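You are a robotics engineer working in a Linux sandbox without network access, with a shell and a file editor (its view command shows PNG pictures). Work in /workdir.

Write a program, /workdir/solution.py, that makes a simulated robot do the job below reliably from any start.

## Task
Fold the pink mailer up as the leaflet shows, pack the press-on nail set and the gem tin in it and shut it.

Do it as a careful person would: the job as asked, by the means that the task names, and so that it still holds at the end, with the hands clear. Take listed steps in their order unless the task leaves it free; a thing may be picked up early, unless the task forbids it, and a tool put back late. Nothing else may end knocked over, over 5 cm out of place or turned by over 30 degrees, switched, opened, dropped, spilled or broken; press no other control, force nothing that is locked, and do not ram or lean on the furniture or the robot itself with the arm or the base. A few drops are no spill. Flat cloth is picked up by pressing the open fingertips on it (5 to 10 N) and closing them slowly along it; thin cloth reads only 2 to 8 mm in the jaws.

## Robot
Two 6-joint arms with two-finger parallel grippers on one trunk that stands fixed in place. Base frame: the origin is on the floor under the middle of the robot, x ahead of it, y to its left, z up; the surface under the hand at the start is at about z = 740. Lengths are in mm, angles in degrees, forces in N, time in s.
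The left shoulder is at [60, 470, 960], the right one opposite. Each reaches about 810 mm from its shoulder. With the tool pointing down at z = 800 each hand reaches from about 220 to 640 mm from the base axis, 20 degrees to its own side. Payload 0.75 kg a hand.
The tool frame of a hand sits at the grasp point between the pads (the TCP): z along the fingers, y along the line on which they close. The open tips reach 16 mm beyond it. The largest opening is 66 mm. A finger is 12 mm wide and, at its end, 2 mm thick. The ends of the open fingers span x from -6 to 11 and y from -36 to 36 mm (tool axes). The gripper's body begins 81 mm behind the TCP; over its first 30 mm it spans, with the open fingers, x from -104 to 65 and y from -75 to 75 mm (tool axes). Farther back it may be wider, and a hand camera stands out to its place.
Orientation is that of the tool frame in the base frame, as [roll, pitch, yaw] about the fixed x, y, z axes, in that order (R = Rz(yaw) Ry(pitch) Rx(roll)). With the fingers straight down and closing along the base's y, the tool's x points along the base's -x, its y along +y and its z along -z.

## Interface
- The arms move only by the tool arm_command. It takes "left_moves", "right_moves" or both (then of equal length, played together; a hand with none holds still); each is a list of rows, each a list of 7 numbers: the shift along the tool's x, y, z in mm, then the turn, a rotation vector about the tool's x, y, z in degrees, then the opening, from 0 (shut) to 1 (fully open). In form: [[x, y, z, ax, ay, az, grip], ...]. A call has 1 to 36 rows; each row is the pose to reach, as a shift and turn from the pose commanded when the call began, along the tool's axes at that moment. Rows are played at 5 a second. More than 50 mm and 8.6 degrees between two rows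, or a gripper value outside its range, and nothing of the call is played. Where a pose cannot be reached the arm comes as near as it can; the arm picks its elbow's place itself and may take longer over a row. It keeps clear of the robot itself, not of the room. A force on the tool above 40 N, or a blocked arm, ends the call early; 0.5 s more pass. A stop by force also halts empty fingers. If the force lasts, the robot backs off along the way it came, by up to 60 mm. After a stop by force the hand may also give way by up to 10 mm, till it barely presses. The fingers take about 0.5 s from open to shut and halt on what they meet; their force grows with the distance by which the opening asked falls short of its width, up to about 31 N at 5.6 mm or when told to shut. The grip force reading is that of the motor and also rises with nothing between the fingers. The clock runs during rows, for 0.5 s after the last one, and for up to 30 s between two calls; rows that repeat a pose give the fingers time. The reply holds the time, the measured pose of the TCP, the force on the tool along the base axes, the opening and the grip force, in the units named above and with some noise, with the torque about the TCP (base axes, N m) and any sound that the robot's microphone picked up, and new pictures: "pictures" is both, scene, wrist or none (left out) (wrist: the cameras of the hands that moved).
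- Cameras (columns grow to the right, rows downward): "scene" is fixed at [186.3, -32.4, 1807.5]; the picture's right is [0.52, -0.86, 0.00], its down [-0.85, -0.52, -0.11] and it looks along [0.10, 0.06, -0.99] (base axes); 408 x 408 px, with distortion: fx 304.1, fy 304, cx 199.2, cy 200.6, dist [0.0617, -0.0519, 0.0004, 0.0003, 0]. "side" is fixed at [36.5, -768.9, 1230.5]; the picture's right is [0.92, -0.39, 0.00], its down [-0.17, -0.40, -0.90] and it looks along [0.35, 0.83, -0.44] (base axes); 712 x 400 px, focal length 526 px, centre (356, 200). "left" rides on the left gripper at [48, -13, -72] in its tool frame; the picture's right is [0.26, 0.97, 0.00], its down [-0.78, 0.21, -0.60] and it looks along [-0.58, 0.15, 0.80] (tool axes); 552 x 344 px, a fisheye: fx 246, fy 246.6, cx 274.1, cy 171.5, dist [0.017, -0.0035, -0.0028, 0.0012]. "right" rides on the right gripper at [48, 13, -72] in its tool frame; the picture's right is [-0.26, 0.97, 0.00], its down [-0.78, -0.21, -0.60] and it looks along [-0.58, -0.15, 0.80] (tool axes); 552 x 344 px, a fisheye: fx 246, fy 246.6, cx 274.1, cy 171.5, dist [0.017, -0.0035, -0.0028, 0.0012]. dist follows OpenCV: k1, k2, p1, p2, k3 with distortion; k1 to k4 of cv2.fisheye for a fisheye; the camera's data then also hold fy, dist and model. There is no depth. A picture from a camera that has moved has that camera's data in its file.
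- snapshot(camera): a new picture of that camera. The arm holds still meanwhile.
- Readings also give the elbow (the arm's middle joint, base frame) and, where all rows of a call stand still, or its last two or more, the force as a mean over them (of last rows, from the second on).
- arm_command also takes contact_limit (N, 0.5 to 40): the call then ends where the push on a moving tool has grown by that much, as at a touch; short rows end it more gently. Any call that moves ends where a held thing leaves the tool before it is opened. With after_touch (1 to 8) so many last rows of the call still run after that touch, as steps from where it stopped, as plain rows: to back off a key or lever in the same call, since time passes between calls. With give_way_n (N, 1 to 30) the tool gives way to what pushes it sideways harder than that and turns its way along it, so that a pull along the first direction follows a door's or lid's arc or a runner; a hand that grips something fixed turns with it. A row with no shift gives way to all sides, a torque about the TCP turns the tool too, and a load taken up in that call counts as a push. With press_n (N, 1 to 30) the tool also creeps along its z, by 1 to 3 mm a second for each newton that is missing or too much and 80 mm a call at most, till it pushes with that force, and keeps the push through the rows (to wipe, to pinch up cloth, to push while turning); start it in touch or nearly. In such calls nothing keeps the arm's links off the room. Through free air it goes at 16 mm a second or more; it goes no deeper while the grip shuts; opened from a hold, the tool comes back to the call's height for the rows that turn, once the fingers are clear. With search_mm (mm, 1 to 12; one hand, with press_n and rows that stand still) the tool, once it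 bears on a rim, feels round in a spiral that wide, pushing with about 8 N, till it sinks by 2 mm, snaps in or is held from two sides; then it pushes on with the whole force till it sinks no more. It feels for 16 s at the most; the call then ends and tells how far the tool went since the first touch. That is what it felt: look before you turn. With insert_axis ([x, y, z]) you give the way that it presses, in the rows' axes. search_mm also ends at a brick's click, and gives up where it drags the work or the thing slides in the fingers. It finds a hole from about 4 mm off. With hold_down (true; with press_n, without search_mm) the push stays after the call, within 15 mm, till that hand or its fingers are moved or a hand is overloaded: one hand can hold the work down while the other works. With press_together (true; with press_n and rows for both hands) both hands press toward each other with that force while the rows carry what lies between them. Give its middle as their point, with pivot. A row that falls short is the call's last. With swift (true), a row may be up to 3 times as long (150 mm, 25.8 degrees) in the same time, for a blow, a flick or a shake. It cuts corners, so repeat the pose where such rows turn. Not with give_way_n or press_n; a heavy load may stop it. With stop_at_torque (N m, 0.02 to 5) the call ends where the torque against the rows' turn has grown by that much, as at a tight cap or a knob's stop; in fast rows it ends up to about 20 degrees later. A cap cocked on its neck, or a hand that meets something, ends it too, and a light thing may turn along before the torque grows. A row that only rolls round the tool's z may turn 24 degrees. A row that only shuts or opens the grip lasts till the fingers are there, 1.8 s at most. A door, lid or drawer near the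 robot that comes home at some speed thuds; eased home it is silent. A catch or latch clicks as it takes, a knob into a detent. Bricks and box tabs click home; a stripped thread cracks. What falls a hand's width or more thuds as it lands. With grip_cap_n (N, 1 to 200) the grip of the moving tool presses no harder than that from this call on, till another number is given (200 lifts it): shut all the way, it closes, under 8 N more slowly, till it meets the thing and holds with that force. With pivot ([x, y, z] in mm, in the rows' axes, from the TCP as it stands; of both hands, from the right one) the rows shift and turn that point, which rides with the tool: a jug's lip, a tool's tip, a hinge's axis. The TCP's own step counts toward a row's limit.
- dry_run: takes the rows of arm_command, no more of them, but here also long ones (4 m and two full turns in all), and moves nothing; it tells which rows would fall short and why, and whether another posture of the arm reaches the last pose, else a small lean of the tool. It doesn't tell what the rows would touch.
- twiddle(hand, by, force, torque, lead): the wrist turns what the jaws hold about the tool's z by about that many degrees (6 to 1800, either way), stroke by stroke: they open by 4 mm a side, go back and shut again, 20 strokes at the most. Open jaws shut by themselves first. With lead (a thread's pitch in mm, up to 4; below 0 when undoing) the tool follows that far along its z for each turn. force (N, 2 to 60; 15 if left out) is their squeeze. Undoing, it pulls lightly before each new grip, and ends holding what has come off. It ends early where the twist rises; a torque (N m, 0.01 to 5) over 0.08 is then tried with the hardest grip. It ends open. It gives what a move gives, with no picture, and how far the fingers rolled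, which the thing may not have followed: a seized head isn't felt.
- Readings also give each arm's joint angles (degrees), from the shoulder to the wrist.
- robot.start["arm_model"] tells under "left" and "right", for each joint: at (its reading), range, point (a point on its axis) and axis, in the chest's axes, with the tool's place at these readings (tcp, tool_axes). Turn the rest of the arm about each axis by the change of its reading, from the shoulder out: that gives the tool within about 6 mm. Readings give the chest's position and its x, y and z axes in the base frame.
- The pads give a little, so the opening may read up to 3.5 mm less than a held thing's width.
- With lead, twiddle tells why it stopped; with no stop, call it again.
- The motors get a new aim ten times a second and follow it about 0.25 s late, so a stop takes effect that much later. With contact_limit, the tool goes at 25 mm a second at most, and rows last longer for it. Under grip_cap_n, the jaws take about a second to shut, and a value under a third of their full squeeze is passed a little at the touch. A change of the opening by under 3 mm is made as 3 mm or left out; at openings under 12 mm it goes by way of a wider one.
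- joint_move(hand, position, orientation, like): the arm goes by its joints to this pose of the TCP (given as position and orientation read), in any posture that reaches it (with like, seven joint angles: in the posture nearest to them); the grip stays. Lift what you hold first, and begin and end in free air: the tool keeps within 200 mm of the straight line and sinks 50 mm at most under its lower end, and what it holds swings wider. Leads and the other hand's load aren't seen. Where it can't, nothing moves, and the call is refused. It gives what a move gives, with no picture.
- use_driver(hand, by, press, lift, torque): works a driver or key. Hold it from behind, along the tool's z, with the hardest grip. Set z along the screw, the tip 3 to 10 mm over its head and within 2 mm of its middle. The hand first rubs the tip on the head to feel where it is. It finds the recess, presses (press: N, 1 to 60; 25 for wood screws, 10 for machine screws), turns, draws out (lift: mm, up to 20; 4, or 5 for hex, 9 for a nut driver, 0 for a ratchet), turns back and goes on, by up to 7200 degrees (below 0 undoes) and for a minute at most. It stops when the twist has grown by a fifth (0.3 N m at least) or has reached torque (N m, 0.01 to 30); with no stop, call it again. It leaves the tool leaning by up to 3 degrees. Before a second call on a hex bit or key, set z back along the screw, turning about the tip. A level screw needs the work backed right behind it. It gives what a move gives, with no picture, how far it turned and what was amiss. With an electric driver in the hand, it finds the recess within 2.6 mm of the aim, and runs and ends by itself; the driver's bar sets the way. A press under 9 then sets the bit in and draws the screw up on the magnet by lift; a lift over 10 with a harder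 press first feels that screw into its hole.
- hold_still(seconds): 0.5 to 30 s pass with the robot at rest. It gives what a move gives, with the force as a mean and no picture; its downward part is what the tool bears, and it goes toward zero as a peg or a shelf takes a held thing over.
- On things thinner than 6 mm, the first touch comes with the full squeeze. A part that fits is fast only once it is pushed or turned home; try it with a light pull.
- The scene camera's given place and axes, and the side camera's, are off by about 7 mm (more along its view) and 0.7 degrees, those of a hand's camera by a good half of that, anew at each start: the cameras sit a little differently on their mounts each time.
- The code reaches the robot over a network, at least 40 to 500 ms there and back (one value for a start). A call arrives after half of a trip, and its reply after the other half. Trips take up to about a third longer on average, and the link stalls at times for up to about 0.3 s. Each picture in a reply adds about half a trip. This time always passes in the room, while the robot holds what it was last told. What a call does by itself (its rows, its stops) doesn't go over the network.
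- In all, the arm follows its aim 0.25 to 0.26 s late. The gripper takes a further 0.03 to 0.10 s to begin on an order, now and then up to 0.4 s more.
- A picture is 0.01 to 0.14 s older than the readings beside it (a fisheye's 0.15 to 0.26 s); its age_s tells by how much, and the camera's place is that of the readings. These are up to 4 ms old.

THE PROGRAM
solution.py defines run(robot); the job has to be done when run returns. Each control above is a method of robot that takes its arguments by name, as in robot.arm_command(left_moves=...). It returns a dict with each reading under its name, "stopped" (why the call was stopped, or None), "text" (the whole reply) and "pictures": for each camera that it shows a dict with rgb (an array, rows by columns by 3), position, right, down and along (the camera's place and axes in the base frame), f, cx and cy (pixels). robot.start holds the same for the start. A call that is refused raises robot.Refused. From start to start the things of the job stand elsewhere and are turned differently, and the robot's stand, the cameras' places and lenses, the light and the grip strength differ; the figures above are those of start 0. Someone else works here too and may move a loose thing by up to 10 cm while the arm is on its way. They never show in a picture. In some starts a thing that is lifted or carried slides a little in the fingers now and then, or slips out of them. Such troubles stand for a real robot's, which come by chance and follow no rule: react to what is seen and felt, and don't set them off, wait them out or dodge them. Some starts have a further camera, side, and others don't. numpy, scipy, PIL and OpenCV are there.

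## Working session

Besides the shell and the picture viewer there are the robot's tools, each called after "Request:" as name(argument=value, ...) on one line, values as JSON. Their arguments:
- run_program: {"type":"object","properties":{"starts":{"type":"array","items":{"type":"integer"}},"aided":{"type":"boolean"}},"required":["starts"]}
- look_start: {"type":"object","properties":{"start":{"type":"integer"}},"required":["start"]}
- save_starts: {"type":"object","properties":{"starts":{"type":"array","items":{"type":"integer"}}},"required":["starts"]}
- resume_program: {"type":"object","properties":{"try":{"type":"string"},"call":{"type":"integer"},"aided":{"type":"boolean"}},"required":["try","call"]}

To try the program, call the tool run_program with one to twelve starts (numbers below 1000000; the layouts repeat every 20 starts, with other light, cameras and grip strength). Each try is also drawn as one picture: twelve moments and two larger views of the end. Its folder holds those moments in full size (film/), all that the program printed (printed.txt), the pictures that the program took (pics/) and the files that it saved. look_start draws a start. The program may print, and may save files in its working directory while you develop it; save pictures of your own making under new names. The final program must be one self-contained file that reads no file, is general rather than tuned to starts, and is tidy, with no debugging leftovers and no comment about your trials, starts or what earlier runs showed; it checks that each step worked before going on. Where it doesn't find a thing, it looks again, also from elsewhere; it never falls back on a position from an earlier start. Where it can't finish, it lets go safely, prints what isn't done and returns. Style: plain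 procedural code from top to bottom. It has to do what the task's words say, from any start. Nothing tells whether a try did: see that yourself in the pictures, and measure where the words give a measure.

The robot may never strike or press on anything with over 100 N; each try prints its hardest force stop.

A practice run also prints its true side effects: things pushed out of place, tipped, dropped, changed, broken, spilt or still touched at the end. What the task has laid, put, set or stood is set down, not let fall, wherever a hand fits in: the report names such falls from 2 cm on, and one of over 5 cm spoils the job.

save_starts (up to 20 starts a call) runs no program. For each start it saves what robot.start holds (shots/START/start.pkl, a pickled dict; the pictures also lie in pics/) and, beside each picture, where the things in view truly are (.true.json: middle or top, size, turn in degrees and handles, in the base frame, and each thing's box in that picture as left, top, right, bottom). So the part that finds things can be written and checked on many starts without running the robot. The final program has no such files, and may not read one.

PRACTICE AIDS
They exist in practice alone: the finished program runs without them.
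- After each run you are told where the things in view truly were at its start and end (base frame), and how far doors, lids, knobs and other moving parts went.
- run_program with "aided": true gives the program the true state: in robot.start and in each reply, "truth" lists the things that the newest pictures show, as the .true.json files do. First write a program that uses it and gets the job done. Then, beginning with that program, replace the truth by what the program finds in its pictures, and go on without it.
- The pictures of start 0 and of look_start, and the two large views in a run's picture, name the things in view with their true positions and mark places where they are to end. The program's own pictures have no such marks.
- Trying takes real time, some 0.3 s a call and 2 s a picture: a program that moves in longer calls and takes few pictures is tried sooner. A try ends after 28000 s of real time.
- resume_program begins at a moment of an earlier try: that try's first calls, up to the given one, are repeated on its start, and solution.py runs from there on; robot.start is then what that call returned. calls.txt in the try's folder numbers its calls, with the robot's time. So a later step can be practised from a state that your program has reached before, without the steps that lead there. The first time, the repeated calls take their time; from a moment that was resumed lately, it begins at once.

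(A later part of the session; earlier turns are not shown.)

```bash
cd /workdir; cat src/b_see.py src/d_prep.py
```

```text
# ---------------------------------------------------------------- seeing

PLAY = {'scene': V(0.03, 0.03, 0.03, 0.3, 0.3, 0.3), 'left': V(0.2, 0.2, 0.2, 0.7, 0.7, 0.7),
        'right': V(0.2, 0.2, 0.2, 0.7, 0.7, 0.7)}


def given_pose(picture):
    axes = np.c_[picture['right'], picture['down'], picture['along']]
    return Rotation.from_matrix(axes).as_matrix(), V(*picture['position'])


def camera_pose(view, fit, nudge=np.zeros(6)):
    camera = view['camera']
    R, t = view['given']
    if camera in HANDS:
        p, tool = true_pose(camera, view['joints'], fit)
        R, t = tool @ S['mount'][camera][0], p + tool @ S['mount'][camera][1]
    e = errors(fit, camera)[:6] + nudge
    return R @ turn(e[:3]), t + R @ e[3:]


def project(view, pose, points):
    x, y, z = ((points - pose[1]) @ pose[0]).T
    if view.get('model') == 'fisheye':
        r = np.hypot(x, y) + 1e-9
        angle = np.minimum(np.arctan2(r, z), 1.7)
        scale = angle * np.polyval([*view['dist'][::-1], 1], angle ** 2) / r
        u, v = x * scale, y * scale
    else:
        k1, k2, p1, p2, k3 = view.get('dist', np.zeros(5))
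        x, y = x / z, y / z
        r2 = x * x + y * y
        scale = np.polyval([k3, k2, k1, 1], np.minimum(r2, 1.5))
        u, v = x * scale + 2 * p1 * x * y + p2 * (r2 + 2 * x * x), y * scale + p1 * (r2 + 2 * y * y) + 2 * p2 * x * y
    return np.c_[view['f'] * u + view['cx'], view.get('fy', view['f']) * v + view['cy']]


def from_above(view, image, middle, half, pitch, z=TABLE):
    """The image laid on the level plane at z, rows along x and columns along y, and the places of its cells."""
    steps = np.arange(-(half // pitch), half // pitch + 1) * pitch
    places = np.stack(np.meshgrid(middle[0] + steps, middle[1] + steps, [z], indexing='ij'), -1)[:, :, 0]
    pixels = project(view, camera_pose(view, S['fit']), places.reshape(-1, 3)).reshape(len(steps), -1, 2)
    return cv2.remap(image.astype(np.float32), pixels.astype(np.float32), None, cv2.INTER_LINEAR), places[..., :2]


def make_view(camera, picture):
    """A picture with its colours told relative to the table's. Pink runs from -1 (table) to 1; 0 is neither."""
    view = dict(picture, camera=camera, given=given_pose(picture))
    if camera in HANDS:
        R = view['given'][0] @ S['mount'][camera][0].T
        view['joints'] = joints(camera, view['given'][1] - R @ S['mount'][camera][1], R)
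    r, g, b = cv2.split(cv2.GaussianBlur(picture['rgb'].astype(np.float32), (0, 0), 0.6) + 4)
    colour = np.dstack([np.log(r / g), np.log(b / g), np.maximum(r, g)])
    top = from_above(view, colour, (440, 0), 420, 10)[0][20:-20].reshape(-1, 3)
    top = top[top[:, 2] > 0.5 * np.percentile(top[:, 2], 95)]
    wood = np.median(top[top[:, 1] <= np.percentile(top[:, 1], 10) + 0.08], 0)
    red, blue, light = colour[..., 0] - wood[0], colour[..., 1] - wood[1], colour[..., 2] / wood[2]
    grey = red - 0.29 * blue < -0.11
    pink = np.clip((blue + 0.7 * red) / 0.23 - 1, -1, 1) * (~grey & (light > 0.3))
    return dict(view, pink=pink, white=grey & (light > 0.6), red=red, blue=blue, light=light)


def take(camera):
    return make_view(camera, S['robot'].snapshot(camera=camera)['pictures'][camera])


def cover(view, pose, points):
    """For each pixel the number, from 1 on, of the panel that it shows, given the mailer's edge points."""
    labels = np.zeros(view['pink'].shape, np.uint8)
    corners = np.round(project(view, pose, points) * 16).astype(np.int32)
    nearness = 2 * points[:, 2] - np.linalg.norm(points - pose[1], axis=1)
    for number in np.argsort(np.bincount(EDGE_PANEL, nearness) / np.bincount(EDGE_PANEL)):
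        cv2.fillPoly(labels, [corners[EDGE_PANEL == number]], int(number) + 1, shift=4)
    return labels


def covered(view, fit):
    return cover(view, camera_pose(view, fit), outline(fit)[0])


def pink_edges(view, fit, nudge, reach):
    """The edge points on the mailer's silhouette where pink ends within reach: that pixel and the way out there."""
    pose = camera_pose(view, fit, nudge)
    points, out, normal = outline(fit)
    pixels = project(view, pose, points)
    way = (project(view, pose, points + np.cross(normal, out)) - pixels)[:, ::-1] * (1, -1)
    way /= np.linalg.norm(way, axis=1, keepdims=True) + 1e-9
    way *= np.sign(np.sum(way * (project(view, pose, points + out) - pixels), 1, keepdims=True))

    def along(image, offsets):
        places = pixels[:, None] + way[:, None] * offsets[:, None]
        return map_coordinates(image, [places[..., 1], places[..., 0]], order=1)

    mask = along((cover(view, pose, points) > 0).astype(np.float32), V(-2.5, 2.5, 5))
    rim = EDGE_STRAIGHT & (mask[:, 0] > 0.5) & (mask[:, 1:].max(1) < 0.5)
    offsets = np.arange(-reach, reach + 0.1, 0.5)
    profile = along(view['pink'], np.arange(-reach - 3, reach + 3.1, 0.5))
    drop = np.lib.stride_tricks.sliding_window_view(profile, 13, 1) @ np.sign(6 - np.arange(13)) / 6
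    best = (drop - 0.4 * abs(offsets) / reach).argmax(1)
    peak = drop[np.arange(len(drop)), best]
    weight = np.clip(drop - 0.75 * peak[:, None], 0, None) * (abs(offsets - offsets[best, None]) < 3) + 1e-12
    found = np.flatnonzero(rim & (peak > 1.15))
    shift = weight @ offsets / weight.sum(1)

    # where the card's cut edge is turned away from the camera, the nearer face bounds the pink
    sight = pose[1] - points
    face = 1.5 * normal * (np.sign(np.sum(sight * normal, 1)) * (np.sum(sight * out, 1) < 0))[:, None]
    shift -= np.sum(way * (project(view, pose, points + face) - pixels), 1)
    return found, (pixels + way * shift[:, None])[found], way[found]


def refine(views, names, spread, reaches):
    """Changes the named values, whose covariance is spread, till the mailer's silhouette lies on the pink edges.

    Gives the new fit, its covariance and the share of the edges found that it explains."""
    n = len(names)
    prior = block_diag(np.linalg.inv(spread), *[np.diag(PLAY[view['camera']] ** -2) for view in views])
    change = np.zeros(len(prior))

    def changed(d):
        return {**S['fit'], **{name: S['fit'][name] + d[i] for i, name in enumerate(names)}}, d[n:].reshape(-1, 6)

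    def misfit(d):
        fit, nudges = changed(d)
        points = outline(fit)[0]
        return np.concatenate([np.sum((project(view, camera_pose(view, fit, nudge), points[found]) - pixels) * way, 1)
                               for view, nudge, (found, pixels, way) in zip(views, nudges, edges)])

    for reach in reaches:
        fit, nudges = changed(change)
        edges = [pink_edges(view, fit, nudge, reach) for view, nudge in zip(views, nudges)]
        miss = misfit(change)
        slope = np.array([misfit(change + d) - miss for d in 0.01 * np.eye(len(change))]).T / 0.01
        left = miss
        for _ in range(5):
            weight = 0.25 / (max(0.8, reach / 5) ** 2 + left ** 2)
            knowledge = slope.T @ (slope * weight[:, None]) + prior
            step = -np.linalg.solve(knowledge, slope.T @ (weight * miss) + prior @ change)
            left = miss + slope @ step
        change += step
    return changed(change)[0], np.linalg.inv(knowledge)[:n, :n], np.sum(abs(left) < 1.5)


def doubt(views, fit):
    """How much of what the mailer should cover is seen to be bare table."""
    seen = np.concatenate([view['pink'][covered(view, fit) > 0] for view in views])
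    return (np.sum(seen < -0.3) + 1) / (np.sum(abs(seen) > 0.3) + 1)


def search(view):
    """Finds the mailer, folded as it is, anywhere on the table."""
    seen, places = from_above(view, view['pink'], MIDDLE, 560, 4)
    options = []
    for yaw in range(-60, 61, 4) if S['bent'] else range(-180, 180, 4):
        guess = dict(S['fit'], yaw=yaw)
        shape = from_above(view, covered(view, guess) > 0, (guess['x'], guess['y']), 280, 4)[0]
        _, score, _, (column, row) = cv2.minMaxLoc(cv2.matchTemplate(seen, shape, cv2.TM_CCORR))
        options.append((score, *places[row + len(shape) // 2, column + len(shape) // 2], yaw))
    S['fit'].update(zip(('x', 'y', 'yaw'), max(options)[1:]))


def merit(view, fit):
    """How much pink the mailer covers, less how unevenly each panel is shaded."""
    labels = covered(view, fit)
    card = (labels > 0) & (view['pink'] > 0.3)
    panel = labels[card]
    uneven = sum((values - (np.bincount(panel, values) / (np.bincount(panel) + 1e-9))[panel]) ** 2
                 for values in (np.log(view['light'][card]) / 0.12, view['red'][card] / 0.08))
    return view['pink'][labels > 0].sum() - 0.5 * np.sum(uneven / (1 + uneven))


def scan(views, name, expected):
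    """Sets a fold to the angle that fits the pictures best, leaning to the expected one."""
    S['fit'][name] = max([expected, *range(-60 if 'ear' in name else 0, 125, 4)], key=lambda angle: sum(
        merit(view, {**S['fit'], name: angle}) for view in views) - abs(angle - expected))


def measure(views, expected):
    """Updates the mailer's place and folds; expected holds the folds that were worked on. If the pictures don't
    bear that out, the mailer is searched for and all its folds are in question."""
    S['fit'].update(expected)
    S['bent'] += [name for name in expected if name not in S['bent']]
    names = ['x', 'y', 'yaw', *S['bent']]
    spread = np.diag(V(8, 8, 3, *[8 if name in expected else 3 for name in S['bent']]) ** 2)
    before = dict(S['fit'])
    for lost in (False, True, True):
        if lost:
            search(views[0])
        for _ in range(2):
            S['fit'] = refine(views, names[:3], spread[:3, :3], (12, 6))[0]
            for name in S['bent'] if lost else expected:
                scan(views, name, before[name])
            S['fit'] = refine(views, names, spread, (8, 4, 3))[0]
        if doubt(views, S['fit']) < 0.08:
            return True
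    S['fit'] = before
    return False


def find_item(view, item, near, within, top=TABLE + 17):
    """The middle of an item's top and the heading of its long side, or None."""
    pitch = 2 if view['camera'] == 'scene' else 1
    teal = view['blue'] > 0.12 - 0.1 * view['red'] * (item == 'nail set')
    mark = (view['red'] < -0.5) & (view['light'] > 0.08) & (teal == (item == 'gem tin'))
    layers, places = from_above(view, np.dstack([mark, view['white']]), near, within, pitch, top)
    mark = cv2.morphologyEx((layers[..., 0] > 0.5).astype(np.uint8), cv2.MORPH_OPEN, np.ones((4 // pitch,) * 2))
    count, labels = cv2.connectedComponents(cv2.dilate(mark, np.ones((16 // pitch,) * 2)))
    for label in sorted(range(1, count), key=lambda k: mark[labels == k].sum(), reverse=True):
        cells = places[(labels == label) & (mark > 0)]
        values, vectors = np.linalg.eigh(np.cov(cells.T) if len(cells) > 2 else np.eye(2))
        across, along = vectors.T
        ends = np.percentile(cells @ vectors, (1, 99), axis=0)
        width, length = ends[1] - ends[0]
        middle = vectors @ ends.mean(0)
        if item == 'gem tin' and 26 < width and length < 48:
            return middle, 0
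        if item == 'nail set' and 14 < width < 36 and 56 < length < 84:
            offset = (places - middle) @ across
            beside = layers[..., 1] * (abs((places - middle) @ along) < 40) * (abs(offset) < 36)
            return middle + 6 * across * np.sign(np.sum(beside * offset)), np.degrees(np.arctan2(along[1], along[0]))
    return None


# ---------------------------------------------------------------- getting ready

WORKPLACE = V(390, 0, 0)
# where a hand looks at the blank from: x, y on its own side, height, tilt and spin
FIRST_VIEWS = [(400, 210, 140, 10, 90), (420, 150, 130, 20, 135), (460, 110, 130, 25, 160), (300, 110, 130, 25, 0),
               (380, 90, 130, 40, -90)]
CLOSE_VIEWS = [(380, 230, 120, 18, 90), (460, 70, 90, 14, 180), (470, 90, 100, 45, 140), (290, 90, 90, 42, 0),
               (320, 130, 90, 10, 45), (400, 70, 120, 62, -90), (370, 40, 100, 8, -90), (480, 80, 90, 50, -165)]


def begin(robot):
    S.update(robot=robot, reply=robot.start, clicks=0, bent=[], packed={}, adrift=set(), mount={}, told={}, joints={},
             drag={hand: np.zeros(6) for hand in HANDS}, aim={hand: {'gap': 66} for hand in HANDS},
             fit={'x': MIDDLE[0], 'y': 0, 'yaw': 0})
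    scene = [0.5] * 3 + [5] * 3
    arm = [0.3] * 3 + [3] * 3 + [0.5] * 3 + [3] * 3 + [1.2] * 3 + [3] * 3
    S['unknown'] = ['x', 'y', 'yaw', *[('scene', i) for i in range(6)], *itertools.product(HANDS, range(18))]
    S['spread'] = np.diag(V(50, 50, 20, *scene, *arm, *arm) ** 2)
    S['fit'].update({key: 0 for key in itertools.product(('scene', *HANDS), range(18))})
    for hand in HANDS:
        (p, R), (axes, place) = read_pose(hand), given_pose(robot.start['pictures'][hand])
        S['mount'][hand] = R.T @ axes, R.T @ (place - p)
        S['told'][hand] = p, R
        adopt(hand)


def aside(hand):
    return aim_at((400, 400 * SIDE[hand], TABLE + 190), lean(hand, 0, 90), 66)


def stand_aside():
    go({hand: route(hand, aside(hand), 150) for hand in HANDS}, 45, 8.2)


def learn(view):
    """Lets one picture of the flat blank improve the mounting errors of the arms and cameras."""
    fit, spread, explained = refine([view], S['unknown'], S['spread'], (40, 25, 15, 8, 4, 3, 3))
    good = explained > 40 and doubt([view], fit) < 0.05
    if good:
        S['fit'], S['spread'] = fit, spread
    return good


def calibrate(viewpoints):
    """Finds the flat blank and learns from it where the fingertips and the cameras truly are."""
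    S['spread'][:3, :3] += np.diag(V(50, 50, 20) ** 2)
    stand_aside()
    for _ in range(TRIES):
        view = take('scene')
        search(view)
        if learn(view):
            break
    else:
        raise Unfinished('the flat mailer is not to be seen')
    offset = V(*np.clip([S['fit']['x'] - WORKPLACE[0], S['fit']['y']], (-20, -200), (20, 200)), TABLE)
    for hand in HANDS:
        s = SIDE[hand]
        for x, y, z, tilt, spin in viewpoints:
            travel(hand, aim_at(offset * V(1, s * offset[1] > 0, 1) + V(x, s * y, z), lean(hand, tilt, spin), 66), 80)
            learn(take(hand))
        travel(hand, aside(hand), 130)


def choose_workplace():
    """The hand that is to work at the lid, and a pose of the blank that brings the lid within that hand's reach
    and keeps both clear of the leaflet."""
    view = take('scene')
    white, places = from_above(view, view['white'] & (view['light'] > 0.8), (700, 0), 360, 4)
    leaflet = places[cv2.erode((white > 0.5).astype(np.uint8), np.ones((3, 3))) > 0]
    leaflet = leaflet[leaflet[:, 0] > 520]
    options = []
    for x, y, yaw, hand in itertools.product(range(385, 364, -5), range(-45, 46, 15), range(-12, 13, 2), HANDS):
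        ahead, beside = ((leaflet - (x, y)) @ Rz(yaw)[:2, :2]).T * [[1], [SIDE[hand]]]
        room = ahead[(beside > -75) & (beside < 250)].min(initial=320) - 263
        reach = np.linalg.norm((V(x, y, 0) + Rz(yaw) @ V(221, 241 * SIDE[hand], 0) - shoulder(hand))[:2])
        cost = np.sum(V((385 - x) / 8, y / 25, yaw / 7, max(0, 20 - room) / 4.5, max(0, reach - 543) / 4) ** 2)
        options.append((cost - room / 500, hand, x, y, yaw))
    _, hand, *pose = min(options)
    return hand, V(*pose)


def drag(pose):
    """Slides the mailer to the pose x, y, yaw, with one hand's fingertips on the flat card at each side."""
    def tips(hand, point, u, z, push=0):
        x, y, yaw = now + (pose - now) * u
        return aim_at(V(x, y, TABLE + z) + Rz(yaw) @ V(point[0], point[1] * SIDE[hand], 0), lean(hand, 35, 0, 75), 0,
                      (0, 0, -push))

    def handiest(hand):
        flat = [(0, 175)] + [(-78, 108), (78, 108), (155, 100)] * (not S['bent'])
        return min(flat, key=lambda point: max(abs(tips(hand, point, u, 0)['p'][0] - 385) for u in (0, 1)))

    def slide(hand, point):
        level = tip_height(hand)
        way = tips(hand, point, 1, 0)['p'] - tips(hand, point, 0, 0)['p']
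        rubbing = V(0, 0, -8) + 5.5 * way / max(8, np.linalg.norm(way))
        return [dict(tips(hand, point, u, level), force=rubbing, rows=1) for u in np.linspace(0, 1, rows)] \
            + [slowly(tips(hand, point, 1, level, 3), 4), tips(hand, point, 1, 25)]

    for attempt in range(TRIES + 2):
        now = V(fold('x'), fold('y'), fold('yaw'))
        if np.all(abs(pose - now) < V(6, 10, 2) * (1 + attempt / 3)):
            return
        points = {hand: handiest(hand) for hand in HANDS}
        rows = 6 + int(np.linalg.norm((pose - now) * V(1, 1, 3)) / 9)
        go({hand: route(hand, tips(hand, points[hand], 0, 25), 90) for hand in HANDS}, 45, 8.2)
        go({hand: [tips(hand, points[hand], 0, 4), slowly(tips(hand, points[hand], 0, 3, 8), 5)] for hand in HANDS}, 10)
        go({hand: slide(hand, points[hand]) for hand in HANDS}, 10)
        S['fit'].update(zip(('x', 'y', 'yaw'), pose))
        look(*HANDS)
    raise Unfinished('the mailer cannot be brought within reach')


def lay_out():
    """Clears the table's middle, brings the blank there and chooses the hand that works at the lid."""
    calibrate(FIRST_VIEWS)
    S['lid hand'], pose = choose_workplace()
    for item in WIDTH:
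        make_room(item, pose[1])
    look(*HANDS)
    drag(pose)
    calibrate(CLOSE_VIEWS)
```

```bash
cd /workdir; cat src/e_items.py src/g_run.py; cat dev.py; cat x2.py; cat lg; cat pv.py; cat an.py
```

```text
# ---------------------------------------------------------------- the nail set and the gem tin

WIDTH = {'nail set': 54, 'gem tin': 48}
RADIUS = {'nail set': 52, 'gem tin': 24}
AHEAD = {'nail set': 5, 'gem tin': 1}       # how far beyond an item's middle the fingertips take it


def spot(item):
    """Looks for an item on the table, from the scene camera first and then from the hands."""
    stand_aside()
    found = find_item(take('scene'), item, MIDDLE, 560)
    for y, hand in itertools.product((400, 470, 320, 220), HANDS):
        if found:
            break
        travel(hand, dict(aside(hand), p=V(350, y * SIDE[hand], TABLE + 160)), 150)
        found = find_item(take(hand), item, (350, (y - 100) * SIDE[hand]), 260)
    if not found:
        raise Unfinished(f'the {item} is not to be seen')
    return found


def grip_aim(hand, item, place, heading):
    """The grip across an item that the arm reaches with ease, clear of the robot's stand."""
    options = []
    for yaw in heading + np.arange(0, 360, 180 if item == 'nail set' else 15):
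        aim = aim_at(V(*place, TABLE + 5) + Rz(yaw) @ V(AHEAD[item], 0, 0), Rz(yaw) @ Ry(-15) @ lean(hand, 0, 180), 66)
        q = joints_for(hand, aim)
        housing = (aim['p'] + aim['R'] @ V(-108, 0, -125))[0] - 22
        strain = max(0, 190 - housing) + max(0, abs(q[5]) - 160) + max(0, q[2] - 145) + max(0, 25 - q[4])
        options.append((100 * strain + q[5], aim))
    return min(options, key=lambda option: option[0])[1]


def holds(hand, item):
    return abs(S['reply'][hand + '_opening'] + 1 - WIDTH[item]) < 4


def close_on(hand, aim):
    move(hand, [slowly(dict(aim, gap=0), 1), slowly(dict(aim, gap=0), 5)], grip_cap_n=10)


def pick_up(hand, item, found):
    """Takes an item from the table, looking at it again from right above."""
    for _ in range(2 * TRIES):
        aim = grip_aim(hand, item, *found)
        nearby = np.linalg.norm(aim['p'] - S['aim'][hand]['p']) < 120
        travel(hand, shifted(aim, z=45), 50 if nearby else 130)
        again = find_item(take(hand), item, found[0], 150)
        moved = not again or np.linalg.norm(again[0] - found[0]) > 12 or abs((again[1] - found[1] + 90) % 180 - 90) > 12
        found = again or spot(item)
        if moved:
            continue
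        aim = grip_aim(hand, item, *found)
        move(hand, route(hand, shifted(aim, z=25), 25) + [aim], 12)
        if tip_height(hand) < 12:
            close_on(hand, aim)
            if holds(hand, item):
                return
        move(hand, [slowly(aim, 3), shifted(aim, z=45)], 15, grip_cap_n=200)
    raise Unfinished(f'the {item} cannot be picked up')


def let_go(hand):
    aim = dict(S['aim'][hand], gap=66)
    move(hand, [slowly(aim, 4), shifted(aim, z=60)], 20, grip_cap_n=200)


def make_room(item, middle):
    """Sets an item aside if it lies where the flaps and the hands need the table, to both sides of y = middle."""
    for _ in range(TRIES):
        place, heading = spot(item)
        hand = 'left' if place[1] > 0 else 'right'
        if abs(place[1] - middle) - RADIUS[item] > 258:
            return
        pick_up(hand, item, (place, heading))
        aim = S['aim'][hand]
        goal = dict(aim, p=V(np.clip(aim['p'][0], 310, 380), middle + SIDE[hand] * (285 + RADIUS[item]), aim['p'][2]))
        try:
            move(hand, [shifted(aim, z=12), shifted(goal, z=12), goal], 15, carrying=True)
        except Stopped:
            pass
        let_go(hand)
    raise Unfinished(f'the {item} cannot be moved out of the way')


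def in_box(hand, x, y, z, gap=0):
    """The grip on an item over the floor, leaning clear of the lid and the side wall; z is its lowest edge."""
    roll = Rx(10 * SIDE[hand])
    return at(V(x, y, z + 7.7) + roll @ V(0, 0, 5), roll @ Ry(-15) @ lean(hand, 0, 180), gap)


def put_in(hand, item, y):
    """Carries the held item over the side wall and sets it on the floor, the nail set against the back wall."""
    s = SIDE[hand]
    move(hand, [shifted(S['aim'][hand], z=20)], 15, carrying=True)
    travel(hand, in_box(hand, -10, 250 * s, 15), 25, carrying=True)
    look(OTHER[hand])
    move(hand, [in_box(hand, -10, 190 * s, 78), in_box(hand, -5, y, 78), in_box(hand, 6, y, 78)], carrying=True)
    seen = find_item(take(hand), item, S['aim'][hand]['p'], 70, TABLE + tip_height(hand) + 12)
    if not seen or not holds(hand, item):
        raise Stopped('the item slipped')
    x = 6 + np.clip(1 - in_mailer(seen[0])[0], -8, 8)
    snug = x + (7 if item == 'nail set' else 0)
    move(hand, [in_box(hand, x, y, 76), in_box(hand, x, y, 4), in_box(hand, snug, y, 2), in_box(hand, snug, y, -1)], 10,
         carrying=True)
    gap = WIDTH[item] + 7
    move(hand, [slowly(in_box(hand, snug, y, -1, gap), 4), in_box(hand, snug - 2, y, 15, gap),
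                in_box(hand, 4, y, 80, gap), in_box(hand, -5, y, 85, 66)], 15, grip_cap_n=200)


def lies_inside(hand, item):
    """Looks into the mailer from above; gives the item's place on its floor, or None."""
    travel(hand, in_box(hand, -5, 30 * SIDE[hand], 85, 66), 95)
    seen = find_item(take(hand), item, (fold('x'), fold('y')), 110, TABLE + 20)
    move(hand, [shifted(S['aim'][hand], -10, 190 * SIDE[hand], 20)])
    return in_mailer(seen[0]) if seen and np.all(abs(in_mailer(seen[0])) < (45, 75)) else None


def pack(item):
    for _ in attempts(lambda: item in S['packed'], f'the {item} is not in the mailer'):
        found = spot(item)
        hand = 'left' if found[0][1] > 0 else 'right'
        pick_up(hand, item, found)
        put_in(hand, item, 35 * SIDE[hand])
        place = lies_inside(hand, item)
        if place is not None:
            S['packed'][item] = place
        look(*HANDS)


# ---------------------------------------------------------------- the job

def attempts(done, complaint):
    """Counts the attempts at a step till done() holds."""
    for attempt in range(TRIES):
        if done():
            return
        yield attempt
    if not done():
        raise Unfinished(complaint)


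def back_off():
    """Takes both hands away from the work the way that their fingers came."""
    for _ in range(TRIES):
        try:
            opened = {hand: dict(aim, gap=min(66, S['reply'][hand + '_opening'] + 8)) for hand, aim in S['aim'].items()}
            go({hand: [slowly(shifted(aim), 4), backed(aim, 60), shifted(backed(aim, 60), z=40)]
                for hand, aim in opened.items()}, 15, grip_cap_n=200)
            return stand_aside()
        except Stopped:
            pass


def persist(step, *arguments):
    """Does a step; if a move is stopped, backs off, looks at what it has left and starts the step again."""
    for _ in range(TRIES):
        try:
            return step(*arguments)
        except Stopped as stop:
            reason = stop
            back_off()
            look(*HANDS)
    raise Unfinished(f'the hands keep being stopped ({reason})')


def run(robot):
    begin(robot)
    try:
        persist(lay_out)
        lid_hand = S['lid hand']
        persist(start_creases, lid_hand)
        persist(raise_front, OTHER[lid_hand])
        persist(raise_back, lid_hand)
        persist(drag, WORKPLACE)
        for hand in HANDS:
            persist(fold_ears, hand)
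        persist(stand_upright, lid_hand)
        persist(fold_side, 'left', False)
        persist(fold_side, 'right', True)
        for item in WIDTH:
            persist(pack, item)
        persist(fold_tuck, 'right')
        for hand in HANDS:
            persist(fold_wing, hand)
        persist(shut, 'right')
        print('The mailer is folded, packed and shut.')
    except (Unfinished, Stopped, robot.Refused) as trouble:
        print(f'The job is not finished: {trouble}.')
        back_off()


# ================================================================ development harness
import pickle, copy, glob, traceback, time
np.set_printoptions(precision=1, suppress=True, linewidth=200)
D = {'n': 0, 'log': [], 'T': {}, 'marks': []}
def log(*a):
    with open('log.txt', 'a') as f: print(*a, file=f)
def fm(v, d=0): return '(' + ' '.join('%.*f' % (d, x) for x in v) + ')'
TN = {'front': 'front wall', 'back': 'back wall', 'lid': 'lid', 'tuck': 'tuck flap'}
def tname(n): return 'pink mailer ' + TN.get(n, n.replace('wing', 'lid wing'))
def short(n): return ''.join(w[0] for w in n.split()) + ('i' if 'wing' in n else '')
def state(): return copy.deepcopy({k: v for k, v in S.items() if k not in ('robot', 'reply')})
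class Spy:
    def __init__(s, robot): s.r = robot; s.start = robot.start; s.Refused = robot.Refused
    def __getattr__(s, name):
        def f(**kw):
            r = getattr(s.r, name)(**kw); D['n'] += 1
            for t in r.get('truth') or []: D['T'][t['name']] = t
            D['log'].append((name, dict(n=D['n'], S=state(), kw=kw), r))
            if r.get('stopped'): log(D['n'], 'STOP', r['stopped'][:110])
            for l in r['text'].split('\n'):
                if 'out of reach' in l: log(D['n'], 'SHORT', l[:10], l[58:130]); break
                if 'heard' in l: log(D['n'], l)
            return r
        return f
def truth_line():
    T = D['T']; f = S['fit']; m = T.get('pink mailer')
    if not m: return fm([f['x'], f['y'], f['yaw']]) + ' ' + ' '.join('%s=%.0f' % (short(n), f[n]) for n in S['bent'])
    o = fm([f['x'], f['y'], f['yaw']]) + 'e' + fm([f['x'] - m['centre'][0], f['y'] - m['centre'][1], f['yaw'] - m['yaw'] - 90], 1) + (' TILT%d' % m['tilt'] if m['tilt'] else '')
    for n in PANELS:
        t = T.get(tname(n))
        if t and (abs(t['now'] - f.get(n, 0)) > 3 or n in D.get('show', ())): o += ' %s=%.0f/%.0f' % (short(n), f.get(n, 0), t['now'])
    return o
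def wrap(name, after):
    inner = globals()[name]
    def f(*a, **k):
        r = inner(*a, **k); after(r, *a, **k); return r
    globals()[name] = f
def _measure(r, views, expected):
    D['show'] = list(expected); log(D['n'], 'see' if r else 'LOST', ''.join(v['camera'][0] for v in views), truth_line(), 'd%.2f' % doubt(views, S['fit']))
def _learn(r, view):
    if not r or D.get('verbose'): log(D['n'], 'learn', view['camera'], r)
def _cal(r, *a):
    log(D['n'], 'cal', truth_line(), *[c[0] + fm(errors(S['fit'], c)[:6 if c == 'scene' else 18], 1) for c in ('scene',) + HANDS])
wrap('measure', _measure); wrap('learn', _learn); wrap('calibrate', _cal)
def mark(tag):
    D['marks'].append((tag, D['n'], state())); log(D['n'], '##', tag, 't=%.0f' % S['reply']['time'])
def restore(robot, run, n):
    d = pickle.load(open(glob.glob('/workdir/runs/%s/marks.pkl' % run)[0], 'rb'))
    S.update([m for m in d if m[1] == n][-1][2]); S['robot'] = robot; S['reply'] = robot.start; D['n'] = n
real_run = globals().get('run')
def run(robot):
    spy = Spy(robot); D['log'].append(('start', dict(n=0), robot.start))
    for t in robot.start.get('truth') or []: D['T'][t['name']] = t
    try: (globals().get('main') or real_run)(spy)
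    except Exception: log(traceback.format_exc()[-900:])
    pickle.dump(D['log'], open('log.pkl', 'wb')); pickle.dump(D['marks'], open('marks.pkl', 'wb'))
def _persist(step, *a):
    mark(step.__name__ + ' ' + ' '.join(map(str, a))); return real_persist(step, *a)
real_persist = persist; persist = _persist
def _item(r, view, item, near, within, top=TABLE + 17):
    t = [t for k, t in D['T'].items() if item in k and 'goal' not in k]
    if t: log(D['n'], 'item', view['camera'][0], item[:4], fm(t[0]['centre']), r and 'e' + fm(r[0] - t[0]['centre'][:2], 1) + ('a%.0f' % ((r[1] - t[0]['yaw'] + 90) % 180 - 90) if item == 'nail set' else ''))
wrap('find_item', _item)
_print = print
def print(*a, **k):
    if not k: log('PRINT', *a)
    _print(*a, **k)
def restore_at(robot, run, n):
    l = pickle.load(open('/workdir/runs/%s/log.pkl' % run, 'rb'))
    k = [i for i, e in enumerate(l) if e[1]['n'] == n][0]
    S.update(l[k][1]['S']); 
    if k + 1 < len(l) and l[k][0] == 'snapshot':
        for key in ('fit', 'bent', 'spread'): S[key] = l[k + 1][1]['S'][key]
    S['robot'] = robot; S['reply'] = robot.start; D['n'] = n
def tipnow(h):
    p, R = true_pose(h, joints(h, *read_pose(h)), S['fit']); return p + R @ TIPS
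def tell(tag=''):
    MR, Mt = placing(S['fit'])
    log(D['n'], tag, *['%s%s e%s F%s g%.0f' % (h[0], fm(MR.T @ (tipnow(h) - Mt)), fm(MR.T @ (tipnow(h) - S['aim'][h]['p']), 1), fm(MR.T @ S['reply'][h + '_force']), S['reply'][h + '_opening']) for h in HANDS])
def see(tag='', *cams):
    for c in cams or ('scene',):
        try: S['robot'].snapshot(camera=c)
        except Exception: pass
    T = D['T']; m = T['pink mailer']; MR, Mt = placing(S['fit'])
    o = ' '.join('%s=%.0f' % (short(n), T[tname(n)]['now']) for n in PANELS if tname(n) in T and n != 'floor' and abs(T[tname(n)]['now']) > 1.5)
    log(D['n'], tag, *['%s%s e%s F%s' % (h[0].upper(), fm(MR.T @ (tipnow(h) - Mt)), fm(MR.T @ (tipnow(h) - S['aim'][h]['p'])), fm(MR.T @ S['reply'][h + '_force'])) for h in D.get('hands', HANDS)], '|', o, '|', fm(m['centre']), m['yaw'] + 90, m['tilt'] or '')
def main(robot):
    restore_at(robot,'061_start11',340); hand='left'; s=1
    def pinch(y, z, gap, force=(0,0,0)):
        return at((2, s * y, z), over_wall(hand, 0), gap, force, finger=(0, -s, 0))
    C=('scene','right','left'); D['hands']=[hand]
    def st(tag): see(tag+' g%.1f f%.0f'%(S['reply']['left_opening'],S['reply']['left_finger_force']),*C)
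    move(hand, [slowly(pinch(90 - gap, 15, gap), 2) for gap in (32,25,18,13)]); st('g13')
    move(hand, [slowly(pinch(85, 15, 0), 5)],grip_cap_n=6); st('cap')
    for z,F in ((12,4),(9,8),(7,11),(7,15)):
        move(hand, [slowly(pinch(85, z, 0,(0,0,-F)), 4)]); st('down%d'%F)
    move(hand, [slowly(pinch(85, 8, 0), 2),slowly(pinch(72, 10, 26), 4)],grip_cap_n=200); st('open')
    move(hand, [pinch(72, 90, 26)]); st('out')
#!/usr/bin/env python3
import sys,glob,re
drop=sys.argv[2] if len(sys.argv)>2 and sys.argv[2] else 'NOTHING'
first=int(sys.argv[3]) if len(sys.argv)>3 else 0
for d in sorted(glob.glob('/workdir/runs/%s*'%(sys.argv[1]+('' if '_' in sys.argv[1] else '_start')))):
    print('==',d.split('/')[-1]); out=[]; last=None
    for l in open(d+'/log.txt'):
        l=l.rstrip(); l=re.sub(r' s\(.*','',l); l=re.sub(r'\(the readings are from.*|stopped in |\(1 is at the shoulder\)| on the tool passed its limit','',l)
        n=l.split(' ')[0]
        if re.search(drop,l) or (n.isdigit() and int(n)<first) or re.match(r'\s+[~^]+$',l): continue
        k=re.sub(r'[\d.]+','',l)[:52] if 'SHORT' in l else None
        if k and k==last: out[-1][1]+=1; continue
        last=k; out.append([l[:200],1])
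    if len(out)>70: out=out[:40]+[['...',1]]+out[-30:]
    for l,n in out: print(l+(' x%d'%n if n>1 else ''))
import sys,glob
from tools import *
# pv.py run cam first last cols scale [x0 y0 x1 y1]
run,cam,a,b,cols,scale=sys.argv[1],sys.argv[2],int(sys.argv[3]),int(sys.argv[4]),int(sys.argv[5]),float(sys.argv[6])
d=glob.glob('/workdir/runs/%s*'%run)[0]
l=pickle.load(open(d+'/log.pkl','rb')); ims=[]
for e in l:
    if a<=e[1]['n']<=b:
        for c,p in (e[2].get('pictures') or {}).items():
            if c in cam.split(','):
                im=p['rgb'].copy()
                if len(sys.argv)>7: x0,y0,x1,y1=map(int,sys.argv[7:11]); im=im[y0:y1,x0:x1].copy()
                im=cv2.resize(im,None,fx=scale,fy=scale,interpolation=cv2.INTER_CUBIC if scale>1 else cv2.INTER_AREA)
                cv2.putText(im,str(e[1]['n']),(3,14),0,0.5,(255,255,0),1); ims.append(im)
sheet(ims,cols,'/workdir/t.png')
import pickle, glob, sys, numpy as np
from tools import *
np.set_printoptions(precision=1, suppress=True, linewidth=200)
src=''.join(open(f).read() for f in sorted(glob.glob('/workdir/src/*.py')))
exec(src)
def L(run,s): return pickle.load(open('/workdir/runs/%03d_start%d/log.pkl'%(run,s),'rb'))
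def use(e):
    S.clear(); S.update(e[1]['S']); S['reply']=e[2]
def tipnow(h,e):
    use(e); p,R=true_pose(h,joints(h,*read_pose(h)),S['fit']); return p+R@TIPS,R
def show(log,a,b,mailer=False):
    for e in log[a:b+1]:
        if e[0]!='arm_command': print(e[1]['n'],e[0]); continue
        r=e[2]; o='%d t%.0f'%(e[1]['n'],r['time'])
        for h in HANDS:
            p,R=tipnow(h,e); A=S['aim'][h]; MR,Mt=placing(S['fit']) if mailer else (np.eye(3),V(0,0,740))
            o+=' |%s%2d aim%s err%s F%s g%.0f'%(h[0],len(e[1]['kw'].get(h+'_moves',[])),np.round(MR.T@(A['p']-Mt)).astype(int),MR.T@(p-A['p']),np.round(MR.T@r[h+'_force']).astype(int),r[h+'_opening'])
        print(o, r['stopped'] or '')
```

View /workdir/start0/pics/000_scene.png

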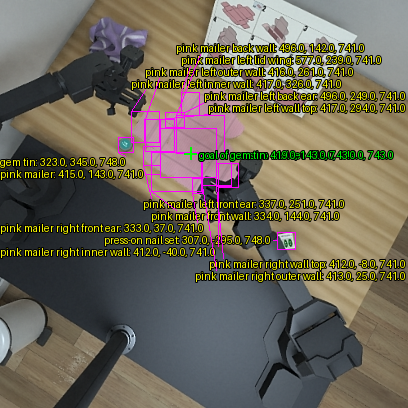

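```bash
cd /workdir; ./lg 063; ./lg 062; ./lg 061; python3 pv.py 063 right 340 400 3 1.0
```

```text
== 063_start11
341 STOP row 8 (left hand): the held thing left the tool; the commanded pose is now the measured one
344 g13 g12.7 f3 L(1 79 15) e(-1 -5 0) F(2 -2 0) | f=81 b=80 lfe=90 lbe=90 low=90 lwt=69 liw=108 rfe=80 rbe=80 | (394 -4 743) 1.0 1
348 cap g8.4 f14 L(0 81 14) e(-2 -4 -1) F(6 -10 -6) | f=81 b=80 lfe=90 lbe=90 low=90 lwt=69 liw=111 rfe=80 rbe=79 | (389 -3 742) -2.0
352 down4 g8.4 f14 L(-0 82 14) e(-2 -3 2) F(1 -5 3) | f=81 b=81 lfe=90 lbe=90 low=90 lwt=68 liw=112 rfe=80 rbe=79 | (389 -3 742) -2.0
356 down8 g8.4 f14 L(-0 81 13) e(-2 -4 4) F(2 -6 13) | f=81 b=81 lfe=90 lbe=90 low=90 lwt=68 liw=112 rfe=80 rbe=78 | (389 -3 741) -2.0
360 down11 g8.7 f15 L(0 82 12) e(-2 -3 5) F(1 -4 17) | f=81 b=81 lfe=90 lbe=90 low=90 lwt=69 liw=111 rfe=80 rbe=78 | (389 -3 741) -2.0
364 down15 g8.7 f15 L(0 82 10) e(-2 -3 3) F(-4 1 17) | f=81 b=81 lfe=90 lbe=90 low=90 lwt=70 liw=110 rfe=80 rbe=78 | (389 -3 741) -2.0
368 open g26.4 f1 L(-0 86 9) e(-2 1 -1) F(-0 -2 -1) | f=81 b=81 l=4 lfe=89 lbe=89 low=90 lwt=67 liw=108 rfe=80 rbe=78 | (389 -3 742) -2.0
372 out g26.4 f1 L(1 90 86) e(-1 5 -4) F(-1 1 -5) | f=81 b=79 l=4 lfe=86 lbe=86 low=75 lwt=43 liw=68 rfe=79 rbe=70 row=8 | (398 7 755) -8.0 8
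== 062_start11
344 g25 g25.1 f1 L(2 74 13) e(-0 -3 -1) F(7 -10 -5) | f=81 b=79 lfe=89 lbe=89 low=89 lwt=70 liw=95 rfe=80 rbe=88 | (395 -6 742) 1.0
348 g18 g18.0 f1 L(0 77 14) e(-2 -4 0) F(5 -11 -5) | f=81 b=80 lfe=89 lbe=89 low=89 lwt=70 liw=102 rfe=80 rbe=88 | (396 -5 742) 0.0
352 g12 g10.5 f2 L(2 80 14) e(-0 -4 0) F(8 -13 -4) | f=81 b=80 lfe=90 lbe=90 low=90 lwt=69 liw=110 rfe=80 rbe=87 | (396 -4 742) 0.0
356 g7 g8.7 f15 L(2 82 15) e(-0 -4 1) F(8 -12 1) | f=81 b=80 lfe=90 lbe=90 low=90 lwt=68 liw=112 rfe=80 rbe=86 | (397 -3 742) 0.0 1
360 g4 g8.4 f25 L(3 84 15) e(1 -4 1) F(6 -10 -0) | f=81 b=81 lfe=90 lbe=90 low=90 lwt=68 liw=112 rfe=80 rbe=82 | (397 -1 742) -1.0 1
364 down4 g8.4 f25 L(3 85 13) e(1 -3 1) F(4 -7 0) | f=81 b=81 lfe=90 lbe=90 low=90 lwt=68 liw=112 rfe=80 rbe=80 | (397 0 742) -1.0
368 down8 g8.4 f24 L(3 85 13) e(1 -3 3) F(5 -7 8) | f=81 b=81 lfe=90 lbe=90 low=90 lwt=68 liw=112 rfe=80 rbe=80 | (397 0 741) -1.0
372 down12 g8.4 f25 L(3 85 13) e(1 -3 5) F(-0 -3 18) | f=81 b=81 lfe=90 lbe=90 low=90 lwt=68 liw=112 rfe=80 rbe=80 | (397 0 741) -1.0
376 open g28.2 f0 L(-0 91 3) e(-2 5 -7) F(-3 4 -2) | f=81 b=81 lfe=89 lbe=89 low=90 lwt=66 liw=107 rfe=80 rbe=74 | (399 3 742) -2.0
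== 061_start11
311 hold L(-2 239 139) e(-2 -1 4) F(-2 0 0) R(5 -68 58) e(1 -0 -0) F(-7 -4 10) | f=82 b=79 l=4 lwt=13 liw=3 rfe=80 rbe=80 | (397 -1 742) -2.0
316 a90 L(-4 97 99) e(-2 0 1) F(-8 10 1) R(6 -67 58) e(2 0 0) F(-4 -2 8) | f=82 b=79 l=4 lfe=85 lbe=84 low=72 lwt=24 liw=9 rfe=80 rbe=81 | (397 -1 742) -2.0
320 b30 L(-3 83 100) e(-2 1 1) F(-7 10 2) R(6 -67 58) e(2 1 0) F(-4 -2 9) | f=82 b=79 l=4 lfe=89 lbe=89 low=88 lwt=22 liw=8 rfe=80 rbe=82 | (396 -1 742) -1.0
324 b60 L(-3 77 85) e(-1 1 2) F(-7 10 3) R(6 -67 58) e(2 1 0) F(-4 -2 8) | f=82 b=79 l=4 lfe=90 lbe=90 low=90 lwt=41 liw=14 rfe=80 rbe=82 | (395 -2 741) 0.0
328 b90 L(-2 70 62) e(-0 -2 2) F(-3 4 6) R(6 -67 58) e(2 1 0) F(-4 -2 9) | f=81 b=79 l=4 lfe=90 lbe=91 low=90 lwt=58 liw=31 rfe=80 rbe=83 | (394 -2 742) 0.0
332 b120 L(-2 71 45) e(-0 -1 3) F(-6 7 5) R(6 -67 58) e(2 1 0) F(-4 -2 8) | f=81 b=79 l=4 lfe=89 lbe=89 low=87 lwt=78 liw=41 rfe=80 rbe=83 | (395 -2 741) 0.0
336 p35 L(1 69 38) e(-1 -2 3) F(-6 9 3) R(6 -67 58) e(2 1 0) F(-4 -2 8) | f=81 b=79 l=4 lfe=89 lbe=89 low=88 lwt=76 liw=52 rfe=80 rbe=83 | (395 -2 742) 0.0
340 p9 L(4 68 15) e(2 -3 6) F(2 -3 5) R(6 -67 58) e(2 1 0) F(-4 -2 8) | f=81 b=79 l=4 lfe=89 lbe=91 low=89 lwt=73 liw=76 rfe=80 rbe=83 | (395 -2 742) 0.0
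```

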